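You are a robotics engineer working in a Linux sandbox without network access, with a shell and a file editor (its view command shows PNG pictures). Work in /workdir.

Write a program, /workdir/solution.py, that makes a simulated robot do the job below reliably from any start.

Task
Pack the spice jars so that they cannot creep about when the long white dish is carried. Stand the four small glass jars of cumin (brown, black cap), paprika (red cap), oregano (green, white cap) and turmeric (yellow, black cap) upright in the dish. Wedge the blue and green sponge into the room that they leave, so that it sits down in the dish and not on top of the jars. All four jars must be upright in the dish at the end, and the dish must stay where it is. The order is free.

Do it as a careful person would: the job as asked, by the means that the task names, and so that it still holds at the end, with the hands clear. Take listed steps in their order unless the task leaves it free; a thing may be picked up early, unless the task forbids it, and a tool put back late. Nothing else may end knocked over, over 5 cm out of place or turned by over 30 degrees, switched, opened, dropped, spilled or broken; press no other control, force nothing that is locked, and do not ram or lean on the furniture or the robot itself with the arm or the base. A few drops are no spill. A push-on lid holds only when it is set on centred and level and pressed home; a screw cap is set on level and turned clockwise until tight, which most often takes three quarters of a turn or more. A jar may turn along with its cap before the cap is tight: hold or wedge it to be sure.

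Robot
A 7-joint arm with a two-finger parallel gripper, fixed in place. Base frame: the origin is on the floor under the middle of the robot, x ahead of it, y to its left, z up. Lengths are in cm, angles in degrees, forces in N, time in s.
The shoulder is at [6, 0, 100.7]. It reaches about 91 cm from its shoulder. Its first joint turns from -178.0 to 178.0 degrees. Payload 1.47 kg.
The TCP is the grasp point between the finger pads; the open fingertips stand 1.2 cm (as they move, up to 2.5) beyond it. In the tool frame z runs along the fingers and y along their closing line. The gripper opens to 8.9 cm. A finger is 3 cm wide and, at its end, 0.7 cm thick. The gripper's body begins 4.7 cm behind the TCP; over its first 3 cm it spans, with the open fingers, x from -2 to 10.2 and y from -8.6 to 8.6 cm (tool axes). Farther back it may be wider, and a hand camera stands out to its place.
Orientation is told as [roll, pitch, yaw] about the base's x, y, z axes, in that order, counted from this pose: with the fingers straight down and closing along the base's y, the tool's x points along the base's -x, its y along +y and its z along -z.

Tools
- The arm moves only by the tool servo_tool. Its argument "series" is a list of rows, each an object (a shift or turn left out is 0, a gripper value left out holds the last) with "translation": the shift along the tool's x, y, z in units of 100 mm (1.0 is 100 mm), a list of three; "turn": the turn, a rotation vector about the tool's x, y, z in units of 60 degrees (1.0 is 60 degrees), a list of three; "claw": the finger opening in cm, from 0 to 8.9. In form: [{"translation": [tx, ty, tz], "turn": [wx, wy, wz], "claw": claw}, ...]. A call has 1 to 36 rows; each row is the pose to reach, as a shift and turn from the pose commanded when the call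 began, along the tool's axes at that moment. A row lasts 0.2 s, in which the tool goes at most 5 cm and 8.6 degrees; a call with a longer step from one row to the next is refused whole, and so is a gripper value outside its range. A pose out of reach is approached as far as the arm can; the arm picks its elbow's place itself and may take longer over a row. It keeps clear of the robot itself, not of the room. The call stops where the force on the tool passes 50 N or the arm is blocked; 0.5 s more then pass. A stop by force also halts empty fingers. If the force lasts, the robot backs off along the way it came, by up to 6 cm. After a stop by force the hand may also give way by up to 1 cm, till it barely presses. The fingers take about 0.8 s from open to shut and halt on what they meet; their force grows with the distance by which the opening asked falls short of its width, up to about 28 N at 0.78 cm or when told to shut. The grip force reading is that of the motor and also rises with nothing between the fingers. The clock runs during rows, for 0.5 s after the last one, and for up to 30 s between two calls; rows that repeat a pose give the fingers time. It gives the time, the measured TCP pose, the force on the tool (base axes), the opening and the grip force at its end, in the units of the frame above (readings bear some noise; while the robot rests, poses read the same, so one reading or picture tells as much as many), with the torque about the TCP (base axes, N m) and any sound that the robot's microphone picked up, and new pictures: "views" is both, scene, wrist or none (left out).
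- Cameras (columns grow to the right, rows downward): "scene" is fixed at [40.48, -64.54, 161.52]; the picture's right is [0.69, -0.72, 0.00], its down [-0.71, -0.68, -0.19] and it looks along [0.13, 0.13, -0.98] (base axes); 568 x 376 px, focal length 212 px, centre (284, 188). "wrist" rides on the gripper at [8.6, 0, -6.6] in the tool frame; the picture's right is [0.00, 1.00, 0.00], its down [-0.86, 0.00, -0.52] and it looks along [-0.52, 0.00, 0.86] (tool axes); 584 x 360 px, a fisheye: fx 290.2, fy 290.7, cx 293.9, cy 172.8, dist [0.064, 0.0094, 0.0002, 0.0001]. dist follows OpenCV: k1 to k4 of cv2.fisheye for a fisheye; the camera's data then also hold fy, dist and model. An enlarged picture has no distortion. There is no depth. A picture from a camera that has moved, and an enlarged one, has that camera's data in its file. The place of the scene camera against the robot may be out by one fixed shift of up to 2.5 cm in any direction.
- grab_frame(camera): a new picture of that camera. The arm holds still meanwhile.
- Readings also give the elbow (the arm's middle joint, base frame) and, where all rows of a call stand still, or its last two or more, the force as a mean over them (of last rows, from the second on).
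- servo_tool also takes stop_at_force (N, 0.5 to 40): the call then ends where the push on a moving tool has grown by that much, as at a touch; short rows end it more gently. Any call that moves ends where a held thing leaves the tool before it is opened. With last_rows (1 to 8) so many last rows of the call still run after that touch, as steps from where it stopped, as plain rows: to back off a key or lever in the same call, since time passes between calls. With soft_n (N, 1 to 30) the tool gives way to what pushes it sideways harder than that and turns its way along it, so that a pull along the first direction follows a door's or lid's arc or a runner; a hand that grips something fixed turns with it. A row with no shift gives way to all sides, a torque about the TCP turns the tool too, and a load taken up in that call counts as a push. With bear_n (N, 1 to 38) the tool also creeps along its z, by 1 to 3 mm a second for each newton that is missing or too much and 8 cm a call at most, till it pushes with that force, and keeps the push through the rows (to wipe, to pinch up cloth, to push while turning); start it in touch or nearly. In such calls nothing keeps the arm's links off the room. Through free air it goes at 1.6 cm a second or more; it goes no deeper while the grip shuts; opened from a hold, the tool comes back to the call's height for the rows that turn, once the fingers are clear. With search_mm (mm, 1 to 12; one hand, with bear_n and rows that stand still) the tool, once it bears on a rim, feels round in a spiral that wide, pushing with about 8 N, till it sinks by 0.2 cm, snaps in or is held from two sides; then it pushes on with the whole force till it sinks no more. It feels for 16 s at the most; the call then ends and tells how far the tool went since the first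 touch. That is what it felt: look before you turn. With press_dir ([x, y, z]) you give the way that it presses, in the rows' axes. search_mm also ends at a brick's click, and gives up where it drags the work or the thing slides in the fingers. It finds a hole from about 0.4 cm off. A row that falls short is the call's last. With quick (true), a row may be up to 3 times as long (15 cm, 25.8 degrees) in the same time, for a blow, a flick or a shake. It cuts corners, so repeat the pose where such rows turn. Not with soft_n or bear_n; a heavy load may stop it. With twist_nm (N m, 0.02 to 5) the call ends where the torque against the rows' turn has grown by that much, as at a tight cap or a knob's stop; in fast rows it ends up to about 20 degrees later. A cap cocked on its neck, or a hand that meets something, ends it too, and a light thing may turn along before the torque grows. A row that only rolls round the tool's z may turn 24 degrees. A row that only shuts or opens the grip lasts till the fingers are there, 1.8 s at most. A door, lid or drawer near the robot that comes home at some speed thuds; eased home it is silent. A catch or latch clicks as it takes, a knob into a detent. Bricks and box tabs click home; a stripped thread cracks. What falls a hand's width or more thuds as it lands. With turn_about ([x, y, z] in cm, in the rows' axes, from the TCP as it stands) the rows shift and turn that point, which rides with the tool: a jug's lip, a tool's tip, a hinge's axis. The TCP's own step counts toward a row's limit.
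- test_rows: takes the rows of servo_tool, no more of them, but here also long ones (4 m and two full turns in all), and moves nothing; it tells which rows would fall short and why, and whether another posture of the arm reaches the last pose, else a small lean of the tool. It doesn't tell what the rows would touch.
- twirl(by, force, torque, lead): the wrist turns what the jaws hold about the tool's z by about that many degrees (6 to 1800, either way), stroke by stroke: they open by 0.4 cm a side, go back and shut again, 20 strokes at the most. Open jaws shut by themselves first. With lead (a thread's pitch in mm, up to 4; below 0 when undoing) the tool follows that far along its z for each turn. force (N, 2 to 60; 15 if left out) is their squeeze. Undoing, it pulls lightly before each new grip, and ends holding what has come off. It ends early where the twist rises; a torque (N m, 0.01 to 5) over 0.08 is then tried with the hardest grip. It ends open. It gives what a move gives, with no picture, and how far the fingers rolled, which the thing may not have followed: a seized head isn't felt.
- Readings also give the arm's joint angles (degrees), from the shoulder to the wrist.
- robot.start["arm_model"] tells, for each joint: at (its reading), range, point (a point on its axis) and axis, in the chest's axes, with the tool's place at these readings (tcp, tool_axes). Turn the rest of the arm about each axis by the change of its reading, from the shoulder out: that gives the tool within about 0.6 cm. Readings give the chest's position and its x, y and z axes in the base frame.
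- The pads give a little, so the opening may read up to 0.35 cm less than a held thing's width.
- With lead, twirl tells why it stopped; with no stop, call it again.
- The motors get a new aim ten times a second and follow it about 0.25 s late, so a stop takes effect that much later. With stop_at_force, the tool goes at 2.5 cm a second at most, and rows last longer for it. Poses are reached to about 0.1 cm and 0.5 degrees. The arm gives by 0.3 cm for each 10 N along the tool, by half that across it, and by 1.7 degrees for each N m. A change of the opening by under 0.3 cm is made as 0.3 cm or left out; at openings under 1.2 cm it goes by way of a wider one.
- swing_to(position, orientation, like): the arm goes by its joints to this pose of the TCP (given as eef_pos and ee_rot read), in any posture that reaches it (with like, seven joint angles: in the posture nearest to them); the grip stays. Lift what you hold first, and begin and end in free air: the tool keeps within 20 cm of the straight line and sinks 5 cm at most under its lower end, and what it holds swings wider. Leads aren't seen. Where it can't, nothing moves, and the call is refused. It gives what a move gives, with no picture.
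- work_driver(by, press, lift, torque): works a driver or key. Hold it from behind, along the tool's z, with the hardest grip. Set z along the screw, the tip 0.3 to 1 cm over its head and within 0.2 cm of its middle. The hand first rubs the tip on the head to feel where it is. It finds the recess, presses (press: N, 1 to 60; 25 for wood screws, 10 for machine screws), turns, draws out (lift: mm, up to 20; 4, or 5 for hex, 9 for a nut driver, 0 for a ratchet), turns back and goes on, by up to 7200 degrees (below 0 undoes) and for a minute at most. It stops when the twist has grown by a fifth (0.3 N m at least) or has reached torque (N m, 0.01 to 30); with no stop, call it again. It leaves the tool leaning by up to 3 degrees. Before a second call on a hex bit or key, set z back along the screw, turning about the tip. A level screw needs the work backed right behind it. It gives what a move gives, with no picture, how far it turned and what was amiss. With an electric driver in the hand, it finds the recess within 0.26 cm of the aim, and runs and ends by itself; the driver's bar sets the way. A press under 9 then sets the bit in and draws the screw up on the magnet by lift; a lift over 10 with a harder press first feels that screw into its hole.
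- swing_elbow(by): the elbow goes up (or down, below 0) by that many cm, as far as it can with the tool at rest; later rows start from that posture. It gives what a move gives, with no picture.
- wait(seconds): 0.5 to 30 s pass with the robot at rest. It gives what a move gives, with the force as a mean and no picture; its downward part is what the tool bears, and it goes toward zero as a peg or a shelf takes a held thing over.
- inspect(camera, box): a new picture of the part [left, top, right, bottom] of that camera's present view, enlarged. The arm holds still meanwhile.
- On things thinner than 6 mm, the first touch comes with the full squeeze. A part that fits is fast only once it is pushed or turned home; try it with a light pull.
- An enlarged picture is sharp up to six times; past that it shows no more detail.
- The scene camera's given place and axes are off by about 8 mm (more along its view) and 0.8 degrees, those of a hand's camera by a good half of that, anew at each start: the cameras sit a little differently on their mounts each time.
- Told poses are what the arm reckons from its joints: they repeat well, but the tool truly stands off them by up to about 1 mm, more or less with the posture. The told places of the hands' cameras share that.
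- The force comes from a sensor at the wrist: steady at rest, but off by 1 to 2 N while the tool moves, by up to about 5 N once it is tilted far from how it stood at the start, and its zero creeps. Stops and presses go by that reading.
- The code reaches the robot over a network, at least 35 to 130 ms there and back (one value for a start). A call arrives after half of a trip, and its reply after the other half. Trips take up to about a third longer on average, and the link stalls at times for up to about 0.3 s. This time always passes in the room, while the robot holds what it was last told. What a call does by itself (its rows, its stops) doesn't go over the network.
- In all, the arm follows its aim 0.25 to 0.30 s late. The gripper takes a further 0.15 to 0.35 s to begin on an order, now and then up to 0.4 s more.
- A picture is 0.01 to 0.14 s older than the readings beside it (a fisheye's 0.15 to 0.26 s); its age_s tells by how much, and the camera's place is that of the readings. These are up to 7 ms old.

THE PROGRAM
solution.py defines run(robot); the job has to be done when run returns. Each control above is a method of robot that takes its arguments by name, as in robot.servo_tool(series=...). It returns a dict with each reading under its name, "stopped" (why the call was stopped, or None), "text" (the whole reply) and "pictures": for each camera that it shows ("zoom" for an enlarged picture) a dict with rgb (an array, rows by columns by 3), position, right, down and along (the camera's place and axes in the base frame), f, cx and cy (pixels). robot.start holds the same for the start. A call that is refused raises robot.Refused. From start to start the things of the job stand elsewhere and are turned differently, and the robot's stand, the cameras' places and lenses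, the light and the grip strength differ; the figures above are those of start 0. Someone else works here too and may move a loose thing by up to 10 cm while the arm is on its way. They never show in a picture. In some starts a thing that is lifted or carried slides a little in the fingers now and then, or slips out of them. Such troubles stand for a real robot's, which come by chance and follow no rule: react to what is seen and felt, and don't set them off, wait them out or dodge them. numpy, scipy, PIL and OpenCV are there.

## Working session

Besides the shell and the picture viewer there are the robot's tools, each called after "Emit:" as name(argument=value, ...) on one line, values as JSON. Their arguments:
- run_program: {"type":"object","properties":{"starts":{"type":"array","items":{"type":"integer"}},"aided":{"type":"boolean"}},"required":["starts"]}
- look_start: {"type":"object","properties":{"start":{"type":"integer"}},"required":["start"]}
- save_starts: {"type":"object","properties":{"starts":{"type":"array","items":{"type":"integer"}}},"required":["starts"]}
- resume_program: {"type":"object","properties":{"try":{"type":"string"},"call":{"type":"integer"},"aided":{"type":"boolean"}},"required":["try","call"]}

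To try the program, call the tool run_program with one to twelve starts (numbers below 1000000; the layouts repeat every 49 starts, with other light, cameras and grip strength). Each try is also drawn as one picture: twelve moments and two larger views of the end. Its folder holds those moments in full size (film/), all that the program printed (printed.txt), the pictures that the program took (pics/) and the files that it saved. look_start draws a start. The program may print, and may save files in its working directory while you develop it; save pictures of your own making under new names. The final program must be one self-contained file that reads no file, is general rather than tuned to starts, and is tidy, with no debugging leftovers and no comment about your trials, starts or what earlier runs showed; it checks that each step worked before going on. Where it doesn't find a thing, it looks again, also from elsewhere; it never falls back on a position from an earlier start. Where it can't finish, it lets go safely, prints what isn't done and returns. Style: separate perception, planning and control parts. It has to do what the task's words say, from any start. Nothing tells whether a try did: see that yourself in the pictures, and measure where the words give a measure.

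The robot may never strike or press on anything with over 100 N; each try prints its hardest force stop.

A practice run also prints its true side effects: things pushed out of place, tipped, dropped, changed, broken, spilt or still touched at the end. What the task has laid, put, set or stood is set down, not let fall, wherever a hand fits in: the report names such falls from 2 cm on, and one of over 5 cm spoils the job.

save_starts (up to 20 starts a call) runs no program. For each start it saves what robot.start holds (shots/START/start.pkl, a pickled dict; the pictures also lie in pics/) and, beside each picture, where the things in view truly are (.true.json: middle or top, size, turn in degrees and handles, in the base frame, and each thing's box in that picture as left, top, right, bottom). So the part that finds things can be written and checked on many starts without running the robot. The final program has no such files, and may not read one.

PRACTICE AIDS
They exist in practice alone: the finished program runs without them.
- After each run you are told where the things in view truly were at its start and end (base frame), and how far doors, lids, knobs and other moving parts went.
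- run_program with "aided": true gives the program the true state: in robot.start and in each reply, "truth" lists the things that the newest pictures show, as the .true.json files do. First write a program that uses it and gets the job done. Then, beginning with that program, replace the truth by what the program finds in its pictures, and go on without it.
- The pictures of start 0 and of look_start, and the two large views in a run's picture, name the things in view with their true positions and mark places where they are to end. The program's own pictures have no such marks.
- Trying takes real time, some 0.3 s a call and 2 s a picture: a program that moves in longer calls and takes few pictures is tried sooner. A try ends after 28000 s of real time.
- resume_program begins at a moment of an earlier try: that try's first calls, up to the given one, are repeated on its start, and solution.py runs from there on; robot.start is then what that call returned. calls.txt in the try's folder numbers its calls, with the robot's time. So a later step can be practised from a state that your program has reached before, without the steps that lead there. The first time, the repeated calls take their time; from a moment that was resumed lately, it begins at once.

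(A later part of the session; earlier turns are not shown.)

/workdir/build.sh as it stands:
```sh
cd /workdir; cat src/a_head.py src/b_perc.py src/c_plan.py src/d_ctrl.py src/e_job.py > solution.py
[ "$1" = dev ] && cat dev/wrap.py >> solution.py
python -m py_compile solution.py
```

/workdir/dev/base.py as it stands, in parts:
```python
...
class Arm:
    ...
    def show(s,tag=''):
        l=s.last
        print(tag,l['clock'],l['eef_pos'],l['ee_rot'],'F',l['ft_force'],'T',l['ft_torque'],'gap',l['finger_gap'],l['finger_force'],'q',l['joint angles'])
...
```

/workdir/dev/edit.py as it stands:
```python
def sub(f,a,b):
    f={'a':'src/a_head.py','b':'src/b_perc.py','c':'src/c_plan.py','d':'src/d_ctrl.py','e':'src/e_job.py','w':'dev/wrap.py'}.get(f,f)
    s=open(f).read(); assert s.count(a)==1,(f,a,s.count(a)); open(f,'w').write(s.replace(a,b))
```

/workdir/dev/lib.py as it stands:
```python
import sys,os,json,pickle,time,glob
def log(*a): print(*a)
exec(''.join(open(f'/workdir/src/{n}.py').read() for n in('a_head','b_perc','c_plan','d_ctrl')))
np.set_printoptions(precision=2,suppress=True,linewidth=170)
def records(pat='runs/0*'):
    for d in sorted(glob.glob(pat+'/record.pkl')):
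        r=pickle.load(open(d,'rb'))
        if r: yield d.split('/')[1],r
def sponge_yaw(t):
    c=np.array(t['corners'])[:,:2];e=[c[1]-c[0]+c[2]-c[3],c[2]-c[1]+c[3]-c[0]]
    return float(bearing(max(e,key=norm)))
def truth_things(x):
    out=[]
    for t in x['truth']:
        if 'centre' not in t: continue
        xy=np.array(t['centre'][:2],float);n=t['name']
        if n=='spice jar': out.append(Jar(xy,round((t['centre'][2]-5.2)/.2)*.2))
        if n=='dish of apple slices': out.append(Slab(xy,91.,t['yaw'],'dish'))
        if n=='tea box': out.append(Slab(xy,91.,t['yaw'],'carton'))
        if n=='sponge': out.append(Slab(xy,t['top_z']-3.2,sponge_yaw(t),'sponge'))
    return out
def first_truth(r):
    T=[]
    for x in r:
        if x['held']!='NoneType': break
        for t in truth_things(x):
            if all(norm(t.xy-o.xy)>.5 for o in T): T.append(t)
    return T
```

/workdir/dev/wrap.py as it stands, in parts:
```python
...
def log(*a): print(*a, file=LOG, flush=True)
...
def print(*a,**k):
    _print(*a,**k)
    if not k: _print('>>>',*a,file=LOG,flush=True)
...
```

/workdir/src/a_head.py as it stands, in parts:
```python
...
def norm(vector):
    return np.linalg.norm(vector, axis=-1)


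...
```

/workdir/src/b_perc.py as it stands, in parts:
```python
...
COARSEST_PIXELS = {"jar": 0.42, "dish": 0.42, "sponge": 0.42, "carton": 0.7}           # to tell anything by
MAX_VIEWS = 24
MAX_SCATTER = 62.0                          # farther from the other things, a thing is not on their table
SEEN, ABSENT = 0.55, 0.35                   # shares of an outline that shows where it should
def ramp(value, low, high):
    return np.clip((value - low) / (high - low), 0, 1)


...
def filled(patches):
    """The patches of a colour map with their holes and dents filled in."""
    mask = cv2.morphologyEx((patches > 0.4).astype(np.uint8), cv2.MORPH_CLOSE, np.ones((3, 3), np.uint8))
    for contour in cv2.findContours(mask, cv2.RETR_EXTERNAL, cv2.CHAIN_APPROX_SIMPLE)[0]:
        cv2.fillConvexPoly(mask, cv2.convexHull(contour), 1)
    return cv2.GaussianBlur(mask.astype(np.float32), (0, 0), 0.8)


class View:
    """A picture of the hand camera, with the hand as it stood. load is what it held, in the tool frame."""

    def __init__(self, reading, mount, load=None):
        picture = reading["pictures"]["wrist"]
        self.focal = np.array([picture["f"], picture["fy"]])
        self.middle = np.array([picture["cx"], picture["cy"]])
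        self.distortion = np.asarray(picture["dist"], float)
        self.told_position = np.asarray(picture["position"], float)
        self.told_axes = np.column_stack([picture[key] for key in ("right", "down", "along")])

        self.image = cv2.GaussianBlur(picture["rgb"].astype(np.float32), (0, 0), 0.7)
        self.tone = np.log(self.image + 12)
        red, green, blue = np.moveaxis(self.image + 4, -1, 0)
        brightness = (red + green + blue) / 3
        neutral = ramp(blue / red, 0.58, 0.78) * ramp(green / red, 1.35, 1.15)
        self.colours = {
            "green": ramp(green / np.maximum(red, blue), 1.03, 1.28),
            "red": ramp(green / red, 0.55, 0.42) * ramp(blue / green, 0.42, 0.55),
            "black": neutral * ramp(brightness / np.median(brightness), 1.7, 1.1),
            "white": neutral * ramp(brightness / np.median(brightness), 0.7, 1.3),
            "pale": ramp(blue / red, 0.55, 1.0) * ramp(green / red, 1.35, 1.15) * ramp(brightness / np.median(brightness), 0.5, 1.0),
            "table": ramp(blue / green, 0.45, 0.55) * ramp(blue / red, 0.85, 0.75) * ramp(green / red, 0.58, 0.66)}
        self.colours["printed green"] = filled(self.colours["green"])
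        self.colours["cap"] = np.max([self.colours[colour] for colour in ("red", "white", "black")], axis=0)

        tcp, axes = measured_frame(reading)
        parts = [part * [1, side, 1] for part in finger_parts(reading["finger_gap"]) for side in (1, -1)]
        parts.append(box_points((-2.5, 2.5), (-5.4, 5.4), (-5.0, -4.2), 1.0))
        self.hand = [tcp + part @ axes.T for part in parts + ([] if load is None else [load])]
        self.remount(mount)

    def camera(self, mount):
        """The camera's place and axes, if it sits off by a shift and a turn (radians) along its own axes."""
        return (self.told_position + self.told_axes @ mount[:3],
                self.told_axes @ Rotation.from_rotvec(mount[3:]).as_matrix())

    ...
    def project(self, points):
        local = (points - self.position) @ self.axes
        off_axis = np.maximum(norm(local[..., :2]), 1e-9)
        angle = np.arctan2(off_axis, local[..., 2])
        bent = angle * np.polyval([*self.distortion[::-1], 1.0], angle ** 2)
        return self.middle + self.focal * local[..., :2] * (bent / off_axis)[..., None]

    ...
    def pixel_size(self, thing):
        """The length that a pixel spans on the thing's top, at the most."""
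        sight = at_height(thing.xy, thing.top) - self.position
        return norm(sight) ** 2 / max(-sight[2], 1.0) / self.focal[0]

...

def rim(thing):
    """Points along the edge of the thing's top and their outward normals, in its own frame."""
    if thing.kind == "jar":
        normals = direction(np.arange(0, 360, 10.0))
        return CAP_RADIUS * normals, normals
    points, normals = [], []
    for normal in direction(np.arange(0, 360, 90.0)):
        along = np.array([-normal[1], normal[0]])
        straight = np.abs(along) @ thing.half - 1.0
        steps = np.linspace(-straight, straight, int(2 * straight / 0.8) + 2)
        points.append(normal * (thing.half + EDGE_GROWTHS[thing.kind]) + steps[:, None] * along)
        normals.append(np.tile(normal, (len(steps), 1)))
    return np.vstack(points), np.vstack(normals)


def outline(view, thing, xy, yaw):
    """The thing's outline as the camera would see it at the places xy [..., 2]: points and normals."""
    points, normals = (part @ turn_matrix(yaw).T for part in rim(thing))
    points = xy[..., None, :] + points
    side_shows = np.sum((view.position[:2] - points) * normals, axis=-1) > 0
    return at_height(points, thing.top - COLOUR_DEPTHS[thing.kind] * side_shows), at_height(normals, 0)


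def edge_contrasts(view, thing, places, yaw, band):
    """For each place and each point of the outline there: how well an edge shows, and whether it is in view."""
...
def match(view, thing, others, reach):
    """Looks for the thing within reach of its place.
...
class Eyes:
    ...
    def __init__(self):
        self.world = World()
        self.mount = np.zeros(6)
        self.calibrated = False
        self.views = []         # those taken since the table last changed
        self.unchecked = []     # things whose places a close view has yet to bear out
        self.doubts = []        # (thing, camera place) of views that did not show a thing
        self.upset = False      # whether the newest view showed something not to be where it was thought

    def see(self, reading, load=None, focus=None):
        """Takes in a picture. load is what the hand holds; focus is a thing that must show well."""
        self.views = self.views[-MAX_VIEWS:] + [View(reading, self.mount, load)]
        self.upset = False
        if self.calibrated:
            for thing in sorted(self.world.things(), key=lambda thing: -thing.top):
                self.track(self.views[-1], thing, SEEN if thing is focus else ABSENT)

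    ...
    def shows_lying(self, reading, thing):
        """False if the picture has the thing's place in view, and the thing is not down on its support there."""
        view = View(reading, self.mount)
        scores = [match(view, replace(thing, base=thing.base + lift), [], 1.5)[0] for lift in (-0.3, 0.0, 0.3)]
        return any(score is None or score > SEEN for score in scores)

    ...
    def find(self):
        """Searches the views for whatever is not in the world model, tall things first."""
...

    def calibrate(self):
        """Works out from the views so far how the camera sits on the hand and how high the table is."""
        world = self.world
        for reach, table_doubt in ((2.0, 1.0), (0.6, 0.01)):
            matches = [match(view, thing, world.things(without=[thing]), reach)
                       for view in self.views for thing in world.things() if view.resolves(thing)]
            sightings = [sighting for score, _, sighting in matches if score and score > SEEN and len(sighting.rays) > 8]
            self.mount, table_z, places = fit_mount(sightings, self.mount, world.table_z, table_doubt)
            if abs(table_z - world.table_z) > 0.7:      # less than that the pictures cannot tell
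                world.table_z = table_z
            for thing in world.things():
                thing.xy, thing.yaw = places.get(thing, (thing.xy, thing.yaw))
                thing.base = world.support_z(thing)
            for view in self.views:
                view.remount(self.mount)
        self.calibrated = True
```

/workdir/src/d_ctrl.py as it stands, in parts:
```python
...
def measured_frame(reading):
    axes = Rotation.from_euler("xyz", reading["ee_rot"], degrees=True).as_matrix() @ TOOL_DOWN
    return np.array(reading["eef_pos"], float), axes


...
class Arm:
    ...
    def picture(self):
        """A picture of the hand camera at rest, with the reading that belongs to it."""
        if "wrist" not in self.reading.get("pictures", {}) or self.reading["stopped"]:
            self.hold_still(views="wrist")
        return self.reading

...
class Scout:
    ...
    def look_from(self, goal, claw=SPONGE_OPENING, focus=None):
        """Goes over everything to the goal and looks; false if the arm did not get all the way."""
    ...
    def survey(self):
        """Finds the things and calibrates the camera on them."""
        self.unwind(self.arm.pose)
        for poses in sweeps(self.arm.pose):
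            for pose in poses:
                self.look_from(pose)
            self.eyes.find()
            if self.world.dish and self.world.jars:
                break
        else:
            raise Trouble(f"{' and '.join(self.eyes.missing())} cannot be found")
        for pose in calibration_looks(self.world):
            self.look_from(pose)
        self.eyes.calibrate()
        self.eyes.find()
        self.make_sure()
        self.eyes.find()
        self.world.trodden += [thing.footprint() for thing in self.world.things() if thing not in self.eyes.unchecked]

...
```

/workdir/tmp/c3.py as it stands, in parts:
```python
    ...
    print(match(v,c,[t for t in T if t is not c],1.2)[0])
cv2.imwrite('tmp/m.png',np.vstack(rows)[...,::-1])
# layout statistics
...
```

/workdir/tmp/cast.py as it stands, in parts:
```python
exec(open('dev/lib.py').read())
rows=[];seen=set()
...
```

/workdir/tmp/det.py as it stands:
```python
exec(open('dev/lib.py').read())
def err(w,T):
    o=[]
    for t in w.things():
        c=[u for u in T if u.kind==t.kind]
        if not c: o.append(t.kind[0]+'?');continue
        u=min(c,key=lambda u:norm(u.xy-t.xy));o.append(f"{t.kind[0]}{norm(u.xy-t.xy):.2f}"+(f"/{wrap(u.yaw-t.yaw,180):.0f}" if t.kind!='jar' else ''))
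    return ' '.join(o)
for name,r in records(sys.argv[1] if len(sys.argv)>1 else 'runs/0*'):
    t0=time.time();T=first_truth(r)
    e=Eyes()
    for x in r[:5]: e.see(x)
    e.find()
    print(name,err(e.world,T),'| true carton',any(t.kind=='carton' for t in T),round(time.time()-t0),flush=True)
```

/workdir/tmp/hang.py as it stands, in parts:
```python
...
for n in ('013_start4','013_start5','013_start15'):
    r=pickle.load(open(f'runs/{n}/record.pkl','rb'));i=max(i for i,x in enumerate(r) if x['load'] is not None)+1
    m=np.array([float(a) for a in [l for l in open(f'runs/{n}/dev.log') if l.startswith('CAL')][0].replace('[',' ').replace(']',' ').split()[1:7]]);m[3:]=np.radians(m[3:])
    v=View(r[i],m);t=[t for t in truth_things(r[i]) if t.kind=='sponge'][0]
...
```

```bash
cd /workdir && python - <<'E'
exec(open('dev/edit.py').read())
s=open('src/b_perc.py').read()
a=s.index("        self.image = cv2.GaussianBlur(picture");b=s.index("        tcp, axes = measured_frame(reading)")
s=s[:a]+"""        self.raw = cv2.GaussianBlur(picture["rgb"].astype(np.float32), (0, 0), 0.7)
        self.develop(gains)

"""+s[b:]
s=s.replace("""    def camera(self, mount):
""","""    def develop(self, gains):
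        \"\"\"Takes the colour cast out with these gains and maps how much each pixel has of each colour.\"\"\"
        self.image = self.raw * gains.astype(np.float32)
        self.tone = np.log(self.image + 12)
        red, green, blue = np.moveaxis(self.image + 4, -1, 0)
        brightness = (red + green + blue) / np.median(red + green + blue)
        not_green = ramp(green / red, 1.35, 1.15)
        neutral = ramp(blue / red, 0.58, 0.78) * not_green
        caps = [ramp(green / red, 0.55, 0.42) * ramp(blue / green, 0.42, 0.55),     # red
                neutral * ramp(brightness, 1.7, 1.1),                               # black
                neutral * ramp(brightness, 0.7, 1.3)]                               # white
        self.colours = {
            "cap": np.max(caps, axis=0),
            "green": ramp(green / np.maximum(red, blue), 1.03, 1.28),
            "pale": ramp(blue / red, 0.55, 1.0) * not_green * ramp(brightness, 0.5, 1.0),
            "table": ramp(blue / green, 0.45, 0.55) * ramp(blue / red, 0.85, 0.75) * ramp(green / red, 0.58, 0.66)}
        self.colours["printed green"] = filled(self.colours["green"])

    def camera(self, mount):
""")
open('src/b_perc.py','w').write(s)
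sub('b',"def __init__(self, reading, mount, load=None):","def __init__(self, reading, mount, gains, load=None):")
sub('b',"def rim(thing):",'''def white_gains(views):
    """The gains that give the brightest and least yellow things in the views their usual tint."""
    pixels = np.vstack([view.raw[view.free > 0.9] for view in views]) + 4
    bright = pixels[pixels.sum(axis=1) >= np.percentile(pixels.sum(axis=1), 97)]
    blueness = bright[:, 2] / bright[:, 0]
    gains = WHITE_TINT / np.median(bright[blueness >= np.percentile(blueness, 70)], axis=0)
    return np.clip(gains / gains.mean(), 0.7, 1.4)


def rim(thing):''')
sub('b',"MAX_VIEWS = 24\n","WHITE_TINT = np.array([1.0, 0.97, 0.92])    # of white things indoors, which the colour maps count on\nMAX_VIEWS = 24\n")
sub('b',"""        self.mount = np.zeros(6)
""","""        self.mount, self.gains = np.zeros(6), np.ones(3)
""")
sub('b',"View(reading, self.mount, load)]","View(reading, self.mount, self.gains, load)]")
sub('b',"view = View(reading, self.mount)\n","view = View(reading, self.mount, self.gains)\n")
sub('b',"""    def calibrate(self):
""","""    def balance(self):
        \"\"\"Works out the colour cast from the views so far.\"\"\"
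        self.gains = white_gains(self.views)
        for view in self.views:
            view.develop(self.gains)

    def calibrate(self):
""")
sub('d',"""                self.look_from(pose)
            self.eyes.find()
""","""                self.look_from(pose)
            self.eyes.balance()
            self.eyes.find()
""")
E
sed -i 's/    e.find()/    e.balance();e.find()/; s/round(time.time()-t0),flush/e.gains,flush/' tmp/det.py; python tmp/det.py 'runs/01[456]*'
```

```text
014_start15 j0.56 j0.68 j0.27 j0.30 d0.45/0 s0.14/1 c0.32/2 | true carton True [0.96 0.99 1.05]
014_start2 j1.10 j0.63 j0.45 j0.71 d1.15/2 s0.80/1 c0.99/2 | true carton True [0.98 0.99 1.03]
014_start38 j0.80 j0.88 j0.82 j0.66 d0.68/1 s0.61/2 c0.95/1 | true carton True [1.05 1.01 0.95]
014_start9 j1.41 j0.87 j1.07 j0.99 d1.35/1 s0.92/1 c1.22/-1 | true carton True [1.02 1.01 0.98]
015_start12 j0.21 j0.86 j0.12 j0.57 d0.58/1 s0.11/0 c0.47/-1 | true carton True [0.96 1.   1.04]
015_start2 j0.88 j0.91 j0.96 j0.75 d1.36/1 s0.80/1 c0.99/2 | true carton True [0.98 0.99 1.03]
015_start21 j0.20 j0.40 j0.42 j0.63 d0.32/1 s0.30/1 c0.36/3 | true carton True [0.98 0.97 1.05]
015_start29 j1.07 j0.73 j1.01 j0.75 d1.08/-0 s0.99/3 c1.52/-1 | true carton True [1.02 1.01 0.97]
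015_start34 j0.35 j0.24 j0.63 j0.66 d0.51/-0 s0.50/-1 c0.35/-1 | true carton True [0.98 1.   1.02]
015_start6 j0.57 j0.47 j0.10 j0.38 d0.22/1 s0.43/1 c0.34/3 | true carton True [1.03 0.97 0.99]
016_start49 j0.61 j0.51 j0.47 j0.40 d0.71/-1 s0.50/2 c0.85/3 | true carton True [0.98 1.   1.02]
016_start50 j0.32 j0.12 j0.21 j0.47 d0.22/-0 s0.10/0 c0.65/1 | true carton True [0.98 1.01 1.  ]
016_start52 j0.55 j0.27 j0.21 j0.29 d0.08/-0 s0.22/1 c0.45/2 | true carton True [0.87 1.01 1.12]
016_start54 j1.00 j1.11 j1.67 j1.11 d1.20/-1 s1.07/0 c1.72/-1 | true carton True [0.97 1.   1.04]
016_start56 j0.39 j0.67 j0.54 j0.27 d0.54/0 s0.33/1 c0.42/-2 | true carton True [1.05 0.98 0.98]
016_start57 j0.71 j0.88 j0.21 j0.63 d0.51/1 s0.59/2 c0.47/1 | true carton True [0.98 1.   1.02]
016_start59 j0.96 j0.75 j0.86 j0.81 d0.85/1 s0.59/1 c0.90/1 | true carton True [1.1  0.95 0.95]
016_start60 j0.45 j0.68 j0.54 j0.50 d0.85/-1 s0.60/0 c0.68/1 | true carton True [1.02 1.01 0.97]
016_start62 j0.56 j0.59 j0.52 j0.69 d0.43/1 s0.45/2 c0.39/1 | true carton True [0.94 1.   1.06]
016_start63 j0.62 j0.25 j0.45 j0.36 d0.98/-1 s0.10/-1 c0.90/1 | true carton True [0.94 1.   1.07]
016_start65 j0.65 j0.55 j0.80 j1.01 d0.89/0 s0.81/1 c0.61/2 | true carton True [1.06 0.99 0.95]
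016_start66 j0.25 j0.34 j0.52 j0.83 d0.51/1 s0.41/1 c0.42/-1 | true carton True [1.01 0.99 0.99]
```

```bash
cd /workdir && for s in 50 56; do grep -B7 -A4 'did not come down' runs/016_start$s/dev.log | cut -c1-170;echo; done; for s in 63 65; do grep -B3 -A9 'not where it was' runs/016_start$s/dev.log | cut -c1-170;echo; done
```

```text
  #43 t102 servo n1 p[58.36, 24.76, 101.83] g4.46 gf19.4 F[0.2, 0.1, -1.2] e128 j[38, 16, -14]  
  #44 t103 servo n2 p[59.74, 22.12, 101.83] g4.46 gf19.6 F[0.2, 0.4, -1.6] e128 j[36, 16, -16]  
  #45 t104 servo n1 p[60.1, 21.32, 101.8] g4.46 gf19.2 F[0.1, 0.3, -1.4] e127 j[35, 16, -16]  
  #46 t105 servo n2 p[60.11, 21.32, 101.76] g4.46 gf19.3 F[0.3, 0.3, -1.0] e127 j[35, 16, -16]  
see 18 j0.07 j0.14 j0.06 d0.18/-0.4 s0.07/0.6 c0.11/0.1 | unch []  d:1.00 0.0s
   INHAND spice jar [-0.28  0.04  3.45] dz -3.46 tilt 0 
  #47 t108 servo n17 p[60.18, 21.31, 100.02] g4.46 gf19.3 F[0.6, 0.4, 0.5] e127 j[35, 17, -16] stopped in row 11: the force on the tool changed by as much as was asked; t
>>> Moving the jar: it did not come down on the ground; trying anew.
  #48 t109 servo n2 p[60.09, 21.3, 101.88] g4.46 gf19.0 F[0.1, 0.3, -1.2] e127 j[35, 16, -16]  
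  #49 t110 servo n1 p[59.61, 22.12, 101.79] g4.46 gf19.2 F[0.3, 0.2, -1.3] e128 j[35, 16, -15]  
  #50 t112 servo n19 p[59.69, 22.14, 100.04] g4.46 gf19.2 F[0.3, 0.3, 0.4] e128 j[35, 16, -15] stopped in row 11: the force on the tool changed by as much as was asked; t
  #51 t114 servo n3 p[59.69, 22.15, 100.03] g5.31 gf0.0 F[0.2, 0.2, 0.3] e127 j[35, 16, -15]  

  #41 t108 servo n1 p[59.18, 12.28, 101.81] g4.44 gf24.7 F[0.3, 0.2, -1.4] e128 j[4, 14, 11]  
  #42 t109 servo n1 p[59.04, 13.47, 101.83] g4.44 gf24.9 F[0.0, -0.3, -1.2] e128 j[4, 14, 11]  
  #43 t110 servo n1 p[58.76, 14.68, 101.77] g4.44 gf24.6 F[0.0, -0.3, -1.3] e128 j[5, 14, 12]  
  #44 t111 servo n2 p[58.76, 14.68, 101.81] g4.44 gf25.2 F[0.0, -0.6, -1.4] e128 j[5, 14, 12]  
see 19 j0.10 j0.20 j0.17 d0.23/-0.2 s0.05/0.6 c0.09/0.3 | unch []  d:1.00 0.0s
   INHAND spice jar [-0.05 -0.03  3.21] dz -3.21 tilt 0 
  #45 t114 servo n17 p[58.83, 14.68, 100.11] g4.44 gf24.6 F[0.2, 0.2, 0.3] e128 j[5, 14, 12] stopped in row 11: the force on the tool changed by as much as was asked; the
>>> Moving the jar: it did not come down on the ground; trying anew.
  #46 t115 servo n2 p[58.78, 14.72, 101.81] g4.44 gf25.2 F[0.0, 0.0, -1.6] e128 j[5, 14, 12]  
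  #47 t116 servo n4 p[60.16, 6.71, 101.81] g4.44 gf24.9 F[0.4, 0.1, -1.2] e128 j[0, 13, 8]  
  #48 t119 servo n19 p[60.22, 6.68, 99.71] g4.44 gf25.3 F[-0.3, 0.3, 0.0] e128 j[0, 14, 8] stopped in row 13: the force on the tool changed by as much as was asked; the c
  #49 t121 servo n3 p[60.23, 6.68, 99.71] g5.33 gf0.0 F[-0.1, 0.2, 0.1] e128 j[0, 14, 8]  

== pack jar [28.9 45.4 98.6 63.3  0. ] -> [46.4 35.2 99.  71.1  0. ] cost 0.3 0.4s
  #70 t139 servo n7 p[28.88, 45.36, 107.46] g7.6 gf0.1 F[0.3, 0.0, -0.4] e129 j[72, 6, -9]  
see 21 j0.16 j0.11 j0.12 j0.12 d0.31/0.7 s0.15/0.1 | unch ['j'] UPSET j:0.18 j:1.00 d:0.77 0.0s
>>> Moving the jar: something is not where it was; trying anew.
  #71 t140 servo n1 p[28.88, 45.35, 107.47] g7.6 gf0.1 F[0.3, 0.0, -0.5] e129 j[72, 6, -9]  
  #72 t142 servo n8 p[40.88, 27.59, 122.01] g8.88 gf0.1 F[0.0, 0.2, -0.5] e129 j[61, -28, -16]  
see 22 j0.19 j0.11 j0.12 j0.12 d0.24/0.5 s0.12/0.1 c0.19/0.7 | unch []  j:1.00 j:1.00 j:0.90 c:1.00 s:1.00 d:0.66 0.1s
STATE [[-10.68, -2.37], [-10.68, 2.55]] dish [50.74 39.89] 70.5  False
== pack jar [28.9 45.3 98.6 63.2  0. ] -> [46.4 35.3 99.  66.1  0. ] cost 0.2 0.4s
  #73 t145 servo n8 p[28.9, 45.36, 107.51] g7.6 gf0.1 F[0.0, 0.5, -0.3] e129 j[71, 6, -9]  
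see 23 j0.20 j0.11 j0.12 j0.12 d0.37/0.3 s0.12/0.1 | unch []  j:0.22 j:1.00 d:0.78 0.0s
  #74 t149 servo n18 p[28.86, 45.3, 98.53] g7.6 gf0.1 F[0.1, 0.3, 0.1] e129 j[70, 7, -8]  
drop jar [28.92 45.34]

== pack jar [28.6 29.3 98.6 52.4  6. ] -> [59.4 37.8 99.  -4.7  6. ] cost 4.8 0.8s
  #100 t191 servo n9 p[27.93, 28.48, 107.47] g7.58 gf0.0 F[0.1, -0.2, -0.2] e129 j[31, -30, 16]  
see 24 j0.13 j0.19 j0.11 j0.12 d0.07/-0.3 s0.09/0.6 | unch ['j'] UPSET j:0.54 s:1.00 0.0s
>>> Moving the jar: something is not where it was; trying anew.
  #101 t192 servo n1 p[27.95, 28.49, 107.48] g7.58 gf0.1 F[0.0, -0.2, -0.1] e129 j[31, -30, 16]  
  #102 t194 servo n6 p[25.46, 25.27, 121.59] g8.88 gf0.0 F[-0.2, -0.1, -0.5] e123 j[33, -51, 9]  
see 25 j0.18 j0.19 j0.11 j0.12 d0.07/-0.3 s0.13/1.0 | unch []  j:1.00 s:1.00 d:0.93 0.0s
STATE [[-10.53, -2.46], [-10.5, 2.54], [-5.82, 2.55]] dish [60.13 33.1 ] 131.3  False
== pack jar [28.5 29.3 98.6 52.5  6. ] -> [59.4 37.8 99.  -4.7  6. ] cost 4.8 0.7s
  #103 t196 servo n6 p[27.89, 28.54, 107.43] g7.58 gf0.0 F[-0.1, 0.0, -0.2] e129 j[31, -30, 17]  
see 26 j0.02 j0.19 j0.11 j0.12 d0.07/-0.3 s0.06/1.2 | unch []  j:0.71 s:1.00 0.0s
  #104 t201 servo n19 p[28.5, 29.34, 98.59] g7.58 gf0.0 F[-0.2, 0.0, -0.1] e129 j[31, -26, 19]  
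drop jar [28.61 29.38]
```

```bash
cd /workdir && cat > tmp/show.py <<'E'
# show.py run:idx ... draws true outlines with scores
exec(open('dev/lib.py').read())
def mount_of(n):
    l=[l for l in open(f'runs/{n}/dev.log') if l.startswith('CAL')][0]
    m=np.array([float(a) for a in l.replace('[',' ').replace(']',' ').split()[1:7]]);m[3:]=np.radians(m[3:]);return m
ims=[]
for a in sys.argv[1:]:
    n,i=a.split(':');r=pickle.load(open(f'runs/{n}/record.pkl','rb'));m=mount_of(n)
    g=white_gains([View(x,m,np.ones(3)) for x in r[:5]]);x=r[int(i)];v=View(x,m,g,x['load'])
    T=truth_things(x);im=np.clip(x['pictures']['wrist']['rgb']*g*1.3,0,255).astype(np.uint8)
    for t in T:
        sc,gs,_=match(v,t,[o for o in T if o is not t],1.2)
        if sc is None: continue
        c,u=edge_contrasts(v,t,gs.xy[None],gs.yaw,max(1.5*v.pixel_size(t),.15))
        P=v.project(outline(v,t,gs.xy,gs.yaw)[0])
        for p,cc,uu in zip(P,c[0],u[0]): cv2.circle(im,tuple(p.astype(int)),1,(255*(1-float(cc)),255*float(cc),0) if uu>.5 else (0,0,255),-1)
        cv2.putText(im,f'{sc:.2f}',tuple(P.mean(0).astype(int)),0,.45,(255,255,0))
    ims.append(im)
if len(ims)%2: ims.append(0*im)
cv2.imwrite('tmp/m.png',np.vstack([np.hstack(ims[k:k+2]) for k in range(0,len(ims),2)])[...,::-1])
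E
python tmp/show.py 016_start63:21 016_start65:24 015_start12:27 016_start63:22
```

```text
(no output)
```

View /workdir/tmp/m.png

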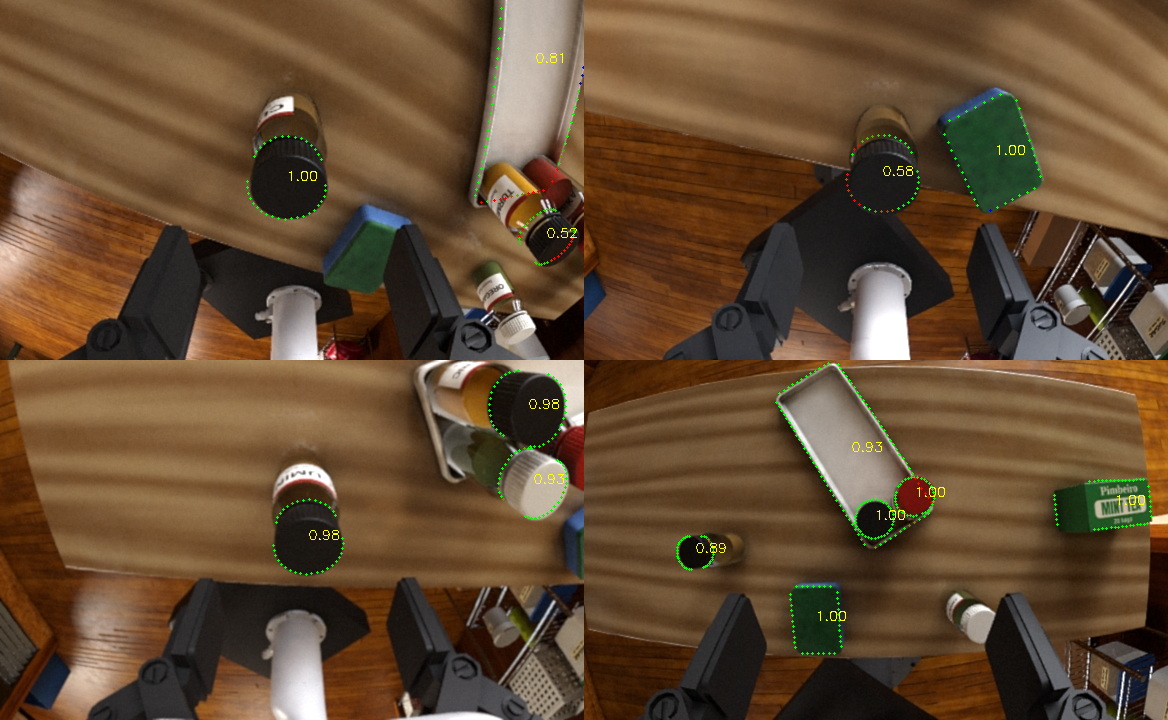

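```bash
cd /workdir && cat > tmp/moved.py <<'E'
exec(open('dev/lib.py').read())
for name,r in records(sys.argv[1]):
    T0=None;out=[]
    P=[]
    for i,x in enumerate(r):
        if not x['truth']: continue
        T=truth_things(x);d=[t for t in T if t.kind=='dish']
        for t in T:
            if abs(t.base-91)>.25 and t.kind!='dish': continue
            if t.kind=='sponge' and norm(t.xy-np.array(x['eef_pos'][:2]))<4: continue
            if all(norm(t.xy-o.xy)>1.3 or o.kind!=t.kind for o in P):
                P.append(t)
                if sum(o.kind==t.kind for o in P)>(4 if t.kind=='jar' else 1): out.append((i,t.kind,t.xy.tolist()))
    if out: print(name,out)
E
python tmp/moved.py 'runs/01*'; sh build.sh dev
```

```text
010_start4 [(22, 'jar', [49.3, 31.5]), (22, 'dish', [51.6, 21.8])]
014_start2 [(24, 'jar', [70.4, 40.0])]
016_start56 [(20, 'jar', [60.2, 6.7])]
```

Emit:
run_program(starts=[52,67,68,69,71,72,73,74,75,76,77,79], aided=true)

```text
start 52: the program ran to its end; ended at 271 s after 133 calls; force stops 0; side effects: none; picture: runs/017_start52/film.png
truly, at the start (base frame, cm): spice jar middle [62.6, 4.4, 96.2], turned -174.0 degrees; slice dish top [63.3, -16.7, 91.4], turned 63.0 degrees; spice jar middle [51.3, -40.8, 96.2], turned 83.0 degrees; spice jar middle [45.8, 9.8, 96.2], turned -2.0 degrees; spice jar middle [37.4, -35.0, 96.2], turned 89.0 degrees; sponge middle [46.2, -21.7, 92.6]; dish of apple slices middle [63.3, -16.7, 91.8], turned 63.0 degrees; lid middle [37.4, -35.0, 100.8], turned 89.0 degrees; lid middle [45.8, 9.8, 100.8], turned -2.0 degrees; lid middle [51.3, -40.8, 100.8], turned 83.0 degrees; lid middle [62.6, 4.4, 100.8], turned -174.0 degrees
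truly, at the end (base frame, cm): spice jar middle [60.6, -27.2, 96.6], turned 165.0 degrees; slice dish top [63.3, -16.7, 91.4], turned 63.0 degrees; spice jar middle [56.3, -24.9, 96.6], turned 99.0 degrees; spice jar middle [58.4, -20.6, 96.6], turned -84.0 degrees; spice jar middle [63.0, -22.9, 96.6], turned -176.0 degrees; sponge middle [63.7, -15.9, 93.0]; dish of apple slices middle [63.3, -16.7, 91.8], turned 63.0 degrees; lid middle [58.4, -20.6, 101.2], turned -84.0 degrees; lid middle [63.0, -22.9, 101.2], turned -176.0 degrees; lid middle [56.3, -24.9, 101.2], turned 99.0 degrees; lid middle [60.6, -27.2, 101.2], turned 165.0 degrees; tea box middle [53.1, -54.8, 94.8], turned -90.0 degrees
Done: the four jars stand in the dish and the sponge is wedged in behind them.

start 67: the program ran to its end; ended at 274 s after 142 calls; force stops 0; side effects: none; picture: runs/017_start67/film.png
truly, at the start (base frame, cm): spice jar middle [43.6, 38.8, 96.2], turned -45.0 degrees; slice dish top [61.7, 22.6, 91.4], turned -12.0 degrees; spice jar middle [74.0, 4.6, 96.2], turned 135.0 degrees; spice jar middle [37.3, 31.1, 96.2], turned -39.0 degrees; spice jar middle [59.5, -11.4, 96.2], turned -38.0 degrees; sponge middle [34.6, 18.3, 92.6]; dish of apple slices middle [61.7, 22.6, 91.8], turned -12.0 degrees; lid middle [37.3, 31.1, 100.8], turned -39.0 degrees; lid middle [43.6, 38.8, 100.8], turned -45.0 degrees
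truly, at the end (base frame, cm): spice jar middle [55.4, 21.7, 96.6], turned -102.0 degrees; slice dish top [61.7, 22.7, 91.4], turned -13.0 degrees; spice jar middle [52.1, 27.6, 96.6], turned 162.0 degrees; spice jar middle [56.6, 26.6, 96.6], turned -46.0 degrees; spice jar middle [50.9, 22.8, 96.6], turned 68.0 degrees; sponge middle [62.4, 22.6, 93.0]; dish of apple slices middle [61.7, 22.7, 91.8], turned -13.0 degrees; lid middle [55.4, 21.7, 101.2], turned -102.0 degrees; lid middle [56.6, 26.6, 101.2], turned -46.0 degrees; lid middle [50.9, 22.8, 101.2], turned 68.0 degrees; lid middle [52.1, 27.6, 101.2], turned 162.0 degrees; tea box middle [77.5, -11.0, 94.8], turned -45.0 degrees
Done: the four jars stand in the dish and the sponge is wedged in behind them.

start 68: the program ran to its end; ended at 349 s after 168 calls; force stops 0; side effects: none; picture: runs/017_start68/film.png
truly, at the start (base frame, cm): spice jar middle [39.7, 44.1, 96.2], turned 43.0 degrees; slice dish top [50.8, 26.1, 91.4], turned -131.0 degrees; spice jar middle [69.8, 7.1, 96.2], turned -45.0 degrees; spice jar middle [36.4, 31.1, 96.2], turned 137.0 degrees; spice jar middle [54.1, 1.8, 96.2], turned 50.0 degrees; sponge middle [32.0, 16.6, 92.6]; dish of apple slices middle [50.8, 26.1, 91.8], turned -131.0 degrees; lid middle [36.4, 31.1, 100.8], turned 137.0 degrees; lid middle [54.1, 1.8, 100.8], turned 50.0 degrees; lid middle [39.7, 44.1, 100.8], turned 43.0 degrees; lid middle [69.8, 7.1, 100.8], turned -45.0 degrees
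truly, at the end (base frame, cm): spice jar middle [45.8, 16.4, 96.6], turned -36.0 degrees; slice dish top [50.8, 26.1, 91.4], turned -131.0 degrees; spice jar middle [42.1, 19.8, 96.6], turned -19.0 degrees; spice jar middle [45.0, 23.3, 96.6], turned -180.0 degrees; spice jar middle [48.9, 20.0, 96.6], turned 80.0 degrees; sponge middle [51.3, 26.6, 93.0]; dish of apple slices middle [50.8, 26.1, 91.8], turned -131.0 degrees; lid middle [48.9, 20.0, 101.2], turned 80.0 degrees; lid middle [45.0, 23.3, 101.2], turned -180.0 degrees; lid middle [45.8, 16.4, 101.2], turned -36.0 degrees; lid middle [42.1, 19.8, 101.2], turned -19.0 degrees
Moving the jar: it slipped; trying anew.
Moving the jar: something is not where it was; trying anew.
Moving the sponge: something is not where it was; trying anew.
Moving the jar: something is not where it was; trying anew.
Moving the sponge: something is not where it was; trying anew.
Moving the jar: something is not where it was; trying anew.
Moving the sponge: something is not where it was; trying anew.
Moving the jar: something is not where it was; trying anew.
Done: the four jars stand in the dish and the sponge is wedged in behind them.

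start 69: the program ran to its end; ended at 247 s after 123 calls; force stops 0; side effects: none; picture: runs/017_start69/film.png
truly, at the start (base frame, cm): spice jar middle [40.3, 53.9, 96.2], turned 41.0 degrees; slice dish top [51.5, 31.9, 91.4], turned -154.0 degrees; spice jar middle [59.5, 16.4, 96.2], turned -45.0 degrees; spice jar middle [18.0, 47.9, 96.2], turned -137.0 degrees; spice jar middle [48.6, 10.7, 96.2], turned -48.0 degrees; sponge middle [37.3, 13.0, 92.6]; dish of apple slices middle [51.5, 31.9, 91.8], turned -154.0 degrees; lid middle [48.6, 10.7, 100.8], turned -48.0 degrees; lid middle [59.5, 16.4, 100.8], turned -45.0 degrees; tea box middle [65.7, 0.8, 94.8], turned -45.0 degrees
truly, at the end (base frame, cm): spice jar middle [43.1, 25.2, 96.6], turned 19.0 degrees; slice dish top [51.4, 32.0, 91.4], turned -154.0 degrees; spice jar middle [40.9, 29.7, 96.6], turned 29.0 degrees; spice jar middle [45.1, 31.7, 96.6], turned -179.0 degrees; spice jar middle [47.4, 27.2, 96.6], turned -75.0 degrees; sponge middle [52.2, 32.4, 93.0]; dish of apple slices middle [51.4, 32.0, 91.8], turned -154.0 degrees; lid middle [47.4, 27.2, 101.2], turned -75.0 degrees; lid middle [45.1, 31.7, 101.2], turned -179.0 degrees; lid middle [43.1, 25.2, 101.2], turned 19.0 degrees; lid middle [40.9, 29.7, 101.2], turned 29.0 degrees; tea box middle [65.7, 0.8, 94.8], turned -45.0 degrees
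Done: the four jars stand in the dish and the sponge is wedged in behind them.

start 71: the program ran to its end; ended at 262 s after 130 calls; force stops 0; side effects: none; picture: runs/017_start71/film.png
truly, at the start (base frame, cm): spice jar middle [30.3, 35.7, 96.2], turned -133.0 degrees; slice dish top [48.1, 23.6, 91.4], turned 33.0 degrees; spice jar middle [59.5, 3.8, 96.2], turned -45.0 degrees; spice jar middle [24.0, 16.5, 96.2], turned 129.0 degrees; spice jar middle [46.7, -11.8, 96.2], turned 51.0 degrees; sponge middle [38.0, -4.4, 92.6]; dish of apple slices middle [48.1, 23.6, 91.8], turned 33.0 degrees; lid middle [46.7, -11.8, 100.8], turned 51.0 degrees; lid middle [59.5, 3.8, 100.8], turned -45.0 degrees; tea box middle [65.7, -11.8, 94.8], turned -45.0 degrees; lid middle [24.0, 16.5, 100.8], turned 129.0 degrees; lid middle [30.3, 35.7, 100.8], turned -133.0 degrees
truly, at the end (base frame, cm): spice jar middle [40.8, 15.8, 96.6], turned 130.0 degrees; slice dish top [48.1, 23.6, 91.4], turned 33.0 degrees; spice jar middle [38.0, 20.1, 96.6], turned -17.0 degrees; spice jar middle [42.0, 22.7, 96.6], turned 161.0 degrees; spice jar middle [44.7, 18.4, 96.6], turned 93.0 degrees; sponge middle [49.0, 24.2, 93.0]; dish of apple slices middle [48.1, 23.6, 91.8], turned 33.0 degrees; lid middle [44.7, 18.4, 101.2], turned 93.0 degrees; lid middle [42.0, 22.7, 101.2], turned 161.0 degrees; lid middle [40.8, 15.8, 101.2], turned 130.0 degrees; lid middle [38.0, 20.1, 101.2], turned -17.0 degrees; tea box middle [65.7, -11.8, 94.8], turned -45.0 degrees
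Done: the four jars stand in the dish and the sponge is wedged in behind them.

start 72: the program ran to its end; ended at 258 s after 133 calls; force stops 0; side effects: none; picture: runs/017_start72/film.png
truly, at the start (base frame, cm): spice jar middle [41.2, 41.8, 96.2], turned -137.0 degrees; slice dish top [53.9, 24.1, 91.4], turned -169.0 degrees; spice jar middle [67.9, 9.7, 96.2], turned 52.0 degrees; spice jar middle [24.9, 37.0, 96.2], turned 134.0 degrees; spice jar middle [54.4, -6.2, 96.2], turned -45.0 degrees; sponge middle [42.1, 3.6, 92.6]; dish of apple slices middle [53.9, 24.1, 91.8], turned -169.0 degrees; lid middle [54.4, -6.2, 100.8], turned -45.0 degrees; lid middle [67.9, 9.7, 100.8], turned 52.0 degrees; tea box middle [72.2, -12.3, 94.8], turned -45.0 degrees
truly, at the end (base frame, cm): spice jar middle [43.1, 24.6, 96.6], turned -98.0 degrees; slice dish top [53.9, 24.1, 91.4], turned -169.0 degrees; spice jar middle [44.2, 19.8, 96.6], turned 73.0 degrees; spice jar middle [48.7, 20.5, 96.6], turned 37.0 degrees; spice jar middle [47.7, 25.5, 96.6], turned -16.0 degrees; sponge middle [54.8, 24.3, 93.0]; dish of apple slices middle [53.9, 24.1, 91.8], turned -169.0 degrees; lid middle [48.7, 20.5, 101.2], turned 37.0 degrees; lid middle [47.7, 25.5, 101.2], turned -16.0 degrees; lid middle [44.2, 19.8, 101.2], turned 73.0 degrees; lid middle [43.1, 24.6, 101.2], turned -98.0 degrees
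Done: the four jars stand in the dish and the sponge is wedged in behind them.

start 73: the program ran to its end; ended at 247 s after 134 calls; force stops 0; side effects: none; picture: runs/017_start73/film.png
truly, at the start (base frame, cm): spice jar middle [25.2, 57.2, 96.2], turned -45.0 degrees; slice dish top [34.4, 39.8, 91.4], turned -32.0 degrees; spice jar middle [46.9, 24.1, 96.2], turned 52.0 degrees; spice jar middle [13.0, 49.4, 96.2], turned -42.0 degrees; spice jar middle [41.2, 13.6, 96.2], turned -45.0 degrees; sponge middle [25.7, 25.0, 92.6]; dish of apple slices middle [34.4, 39.8, 91.8], turned -32.0 degrees; lid middle [13.0, 49.4, 100.8], turned -42.0 degrees; lid middle [25.2, 57.2, 100.8], turned -45.0 degrees; lid middle [46.9, 24.1, 100.8], turned 52.0 degrees; lid middle [41.2, 13.6, 100.8], turned -45.0 degrees
truly, at the end (base frame, cm): spice jar middle [24.3, 43.2, 96.6], turned -49.0 degrees; slice dish top [34.4, 39.8, 91.4], turned -32.0 degrees; spice jar middle [30.8, 45.1, 96.6], turned 2.0 degrees; spice jar middle [26.9, 47.5, 96.6], turned -77.0 degrees; spice jar middle [28.3, 40.7, 96.6], turned 43.0 degrees; sponge middle [35.2, 39.3, 93.0]; dish of apple slices middle [34.4, 39.8, 91.8], turned -32.0 degrees; lid middle [30.8, 45.1, 101.2], turned 2.0 degrees; lid middle [28.3, 40.7, 101.2], turned 43.0 degrees; lid middle [26.9, 47.5, 101.2], turned -77.0 degrees; lid middle [24.3, 43.2, 101.2], turned -49.0 degrees
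Done: the four jars stand in the dish and the sponge is wedged in behind them.

start 74: the program ran to its end; ended at 258 s after 135 calls; force stops 0; side effects: none; picture: runs/017_start74/film.png
truly, at the start (base frame, cm): spice jar middle [66.6, 4.4, 96.2], turned -175.0 degrees; slice dish top [65.2, -8.2, 91.4], turned 168.0 degrees; spice jar middle [58.2, -26.4, 96.2], turned 173.0 degrees; spice jar middle [49.5, 11.5, 96.2], turned 90.0 degrees; spice jar middle [45.6, -37.8, 96.2], turned -90.0 degrees; sponge middle [46.1, -23.4, 92.6]; dish of apple slices middle [65.2, -8.2, 91.8], turned 168.0 degrees; lid middle [49.5, 11.5, 100.8], turned 90.0 degrees; lid middle [66.6, 4.4, 100.8], turned -175.0 degrees
truly, at the end (base frame, cm): spice jar middle [54.4, -8.4, 96.6], turned 171.0 degrees; slice dish top [65.2, -8.2, 91.4], turned 168.0 degrees; spice jar middle [55.5, -3.5, 96.6], turned -100.0 degrees; spice jar middle [59.1, -9.5, 96.6], turned 17.0 degrees; spice jar middle [60.2, -4.5, 96.6], turned -51.0 degrees; sponge middle [66.1, -8.4, 93.0]; dish of apple slices middle [65.2, -8.2, 91.8], turned 168.0 degrees; lid middle [59.1, -9.5, 101.2], turned 17.0 degrees; lid middle [60.2, -4.5, 101.2], turned -51.0 degrees; lid middle [54.4, -8.4, 101.2], turned 171.0 degrees; lid middle [55.5, -3.5, 101.2], turned -100.0 degrees
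Done: the four jars stand in the dish and the sponge is wedged in behind them.

start 75: the program ran to its end; ended at 250 s after 126 calls; force stops 0; side effects: none; picture: runs/017_start75/film.png
truly, at the start (base frame, cm): spice jar middle [26.6, 55.2, 96.2], turned 50.0 degrees; slice dish top [45.7, 34.5, 91.4], turned -133.0 degrees; spice jar middle [63.8, 15.7, 96.2], turned 139.0 degrees; spice jar middle [36.7, 38.8, 96.2], turned 45.0 degrees; spice jar middle [47.3, 3.5, 96.2], turned -49.0 degrees; sponge middle [54.2, 15.3, 92.6]; dish of apple slices middle [45.7, 34.5, 91.8], turned -133.0 degrees; lid middle [47.3, 3.5, 100.8], turned -49.0 degrees; lid middle [63.8, 15.7, 100.8], turned 139.0 degrees; lid middle [36.7, 38.8, 100.8], turned 45.0 degrees; tea box middle [69.7, -3.2, 94.8], turned -45.0 degrees
truly, at the end (base frame, cm): spice jar middle [43.6, 28.4, 96.6], turned 19.0 degrees; slice dish top [45.7, 34.4, 91.4], turned -133.0 degrees; spice jar middle [40.4, 25.2, 96.6], turned 97.0 degrees; spice jar middle [36.8, 28.3, 96.6], turned 35.0 degrees; spice jar middle [39.8, 31.7, 96.6], turned 47.0 degrees; sponge middle [46.2, 34.9, 93.0]; dish of apple slices middle [45.7, 34.4, 91.8], turned -133.0 degrees; lid middle [43.6, 28.4, 101.2], turned 19.0 degrees; lid middle [39.8, 31.7, 101.2], turned 47.0 degrees; lid middle [40.4, 25.2, 101.2], turned 97.0 degrees; lid middle [36.8, 28.3, 101.2], turned 35.0 degrees
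Done: the four jars stand in the dish and the sponge is wedged in behind them.

start 76: the program ran to its end; ended at 256 s after 127 calls; force stops 0; side effects: none; picture: runs/017_start76/film.png
truly, at the start (base frame, cm): spice jar middle [66.2, 9.3, 96.2], turned -90.0 degrees; slice dish top [68.5, -17.0, 91.4], turned -42.0 degrees; spice jar middle [61.6, -34.4, 96.2], turned -90.0 degrees; spice jar middle [58.4, 17.6, 96.2], turned -5.0 degrees; spice jar middle [43.1, -30.6, 96.2], turned -88.0 degrees; sponge middle [45.6, -13.9, 92.6]; dish of apple slices middle [68.5, -17.0, 91.8], turned -42.0 degrees; lid middle [58.4, 17.6, 100.8], turned -5.0 degrees; lid middle [66.2, 9.3, 100.8], turned -90.0 degrees; lid middle [43.1, -30.6, 100.8], turned -88.0 degrees
truly, at the end (base frame, cm): spice jar middle [62.4, -8.3, 96.6], turned -67.0 degrees; slice dish top [68.5, -17.0, 91.4], turned -42.0 degrees; spice jar middle [59.1, -12.0, 96.6], turned -71.0 degrees; spice jar middle [65.9, -11.4, 96.6], turned -54.0 degrees; spice jar middle [62.9, -15.5, 96.6], turned -130.0 degrees; sponge middle [69.6, -17.8, 93.0]; dish of apple slices middle [68.5, -17.0, 91.8], turned -42.0 degrees; lid middle [62.9, -15.5, 101.2], turned -130.0 degrees; lid middle [59.1, -12.0, 101.2], turned -71.0 degrees; lid middle [65.9, -11.4, 101.2], turned -54.0 degrees; lid middle [62.4, -8.3, 101.2], turned -67.0 degrees; tea box middle [54.9, -49.8, 94.8], turned -90.0 degrees
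Done: the four jars stand in the dish and the sponge is wedged in behind them.

start 77: the program ran to its end; ended at 249 s after 123 calls; force stops 0; side effects: none; picture: runs/017_start77/film.png
truly, at the start (base frame, cm): spice jar middle [48.8, 57.0, 96.2], turned -132.0 degrees; slice dish top [65.1, 38.7, 91.4], turned -120.0 degrees; spice jar middle [70.6, 26.8, 96.2], turned 43.0 degrees; spice jar middle [39.1, 45.2, 96.2], turned -50.0 degrees; spice jar middle [67.7, 10.4, 96.2], turned 50.0 degrees; sponge middle [41.1, 32.8, 92.6]; dish of apple slices middle [65.1, 38.7, 91.8], turned -120.0 degrees; lid middle [67.7, 10.4, 100.8], turned 50.0 degrees
truly, at the end (base frame, cm): spice jar middle [72.7, 46.8, 96.6], turned -150.0 degrees; slice dish top [65.2, 38.9, 91.4], turned -120.0 degrees; spice jar middle [68.4, 49.3, 96.6], turned 36.0 degrees; spice jar middle [70.3, 42.7, 96.6], turned -46.0 degrees; spice jar middle [66.2, 45.3, 96.6], turned 107.0 degrees; sponge middle [64.8, 38.3, 93.0]; dish of apple slices middle [65.2, 38.9, 91.8], turned -120.0 degrees; lid middle [66.2, 45.3, 101.2], turned 107.0 degrees; lid middle [70.3, 42.7, 101.2], turned -46.0 degrees; lid middle [68.4, 49.3, 101.2], turned 36.0 degrees; lid middle [72.7, 46.8, 101.2], turned -150.0 degrees; tea box middle [81.5, 4.1, 94.8], turned -45.0 degrees
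Done: the four jars stand in the dish and the sponge is wedged in behind them.

start 79: the program ran to its end; ended at 248 s after 125 calls; force stops 0; side effects: none; picture: runs/017_start79/film.png
truly, at the start (base frame, cm): spice jar middle [30.0, 50.9, 96.2], turned -129.0 degrees; slice dish top [53.2, 31.6, 91.4], turned 134.0 degrees; spice jar middle [43.3, 25.4, 96.2], turned -39.0 degrees; spice jar middle [10.9, 40.9, 96.2], turned 44.0 degrees; spice jar middle [27.0, 10.2, 96.2], turned 134.0 degrees; sponge middle [22.5, 44.7, 92.6]; dish of apple slices middle [53.2, 31.6, 91.8], turned 134.0 degrees; lid middle [10.9, 40.9, 100.8], turned 44.0 degrees; lid middle [30.0, 50.9, 100.8], turned -129.0 degrees; lid middle [27.0, 10.2, 100.8], turned 134.0 degrees
truly, at the end (base frame, cm): spice jar middle [44.3, 37.4, 96.6], turned -150.0 degrees; slice dish top [53.2, 31.6, 91.4], turned 134.0 degrees; spice jar middle [47.7, 40.8, 96.6], turned -39.0 degrees; spice jar middle [51.0, 37.5, 96.6], turned -75.0 degrees; spice jar middle [47.4, 33.9, 96.6], turned -169.0 degrees; sponge middle [53.8, 30.9, 93.0]; dish of apple slices middle [53.2, 31.6, 91.8], turned 134.0 degrees; lid middle [51.0, 37.5, 101.2], turned -75.0 degrees; lid middle [47.4, 33.9, 101.2], turned -169.0 degrees; lid middle [44.3, 37.4, 101.2], turned -150.0 degrees; lid middle [47.7, 40.8, 101.2], turned -39.0 degrees; tea box middle [60.0, -0.5, 94.8], turned -45.0 degrees
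Done: the four jars stand in the dish and the sponge is wedged in behind them.
```

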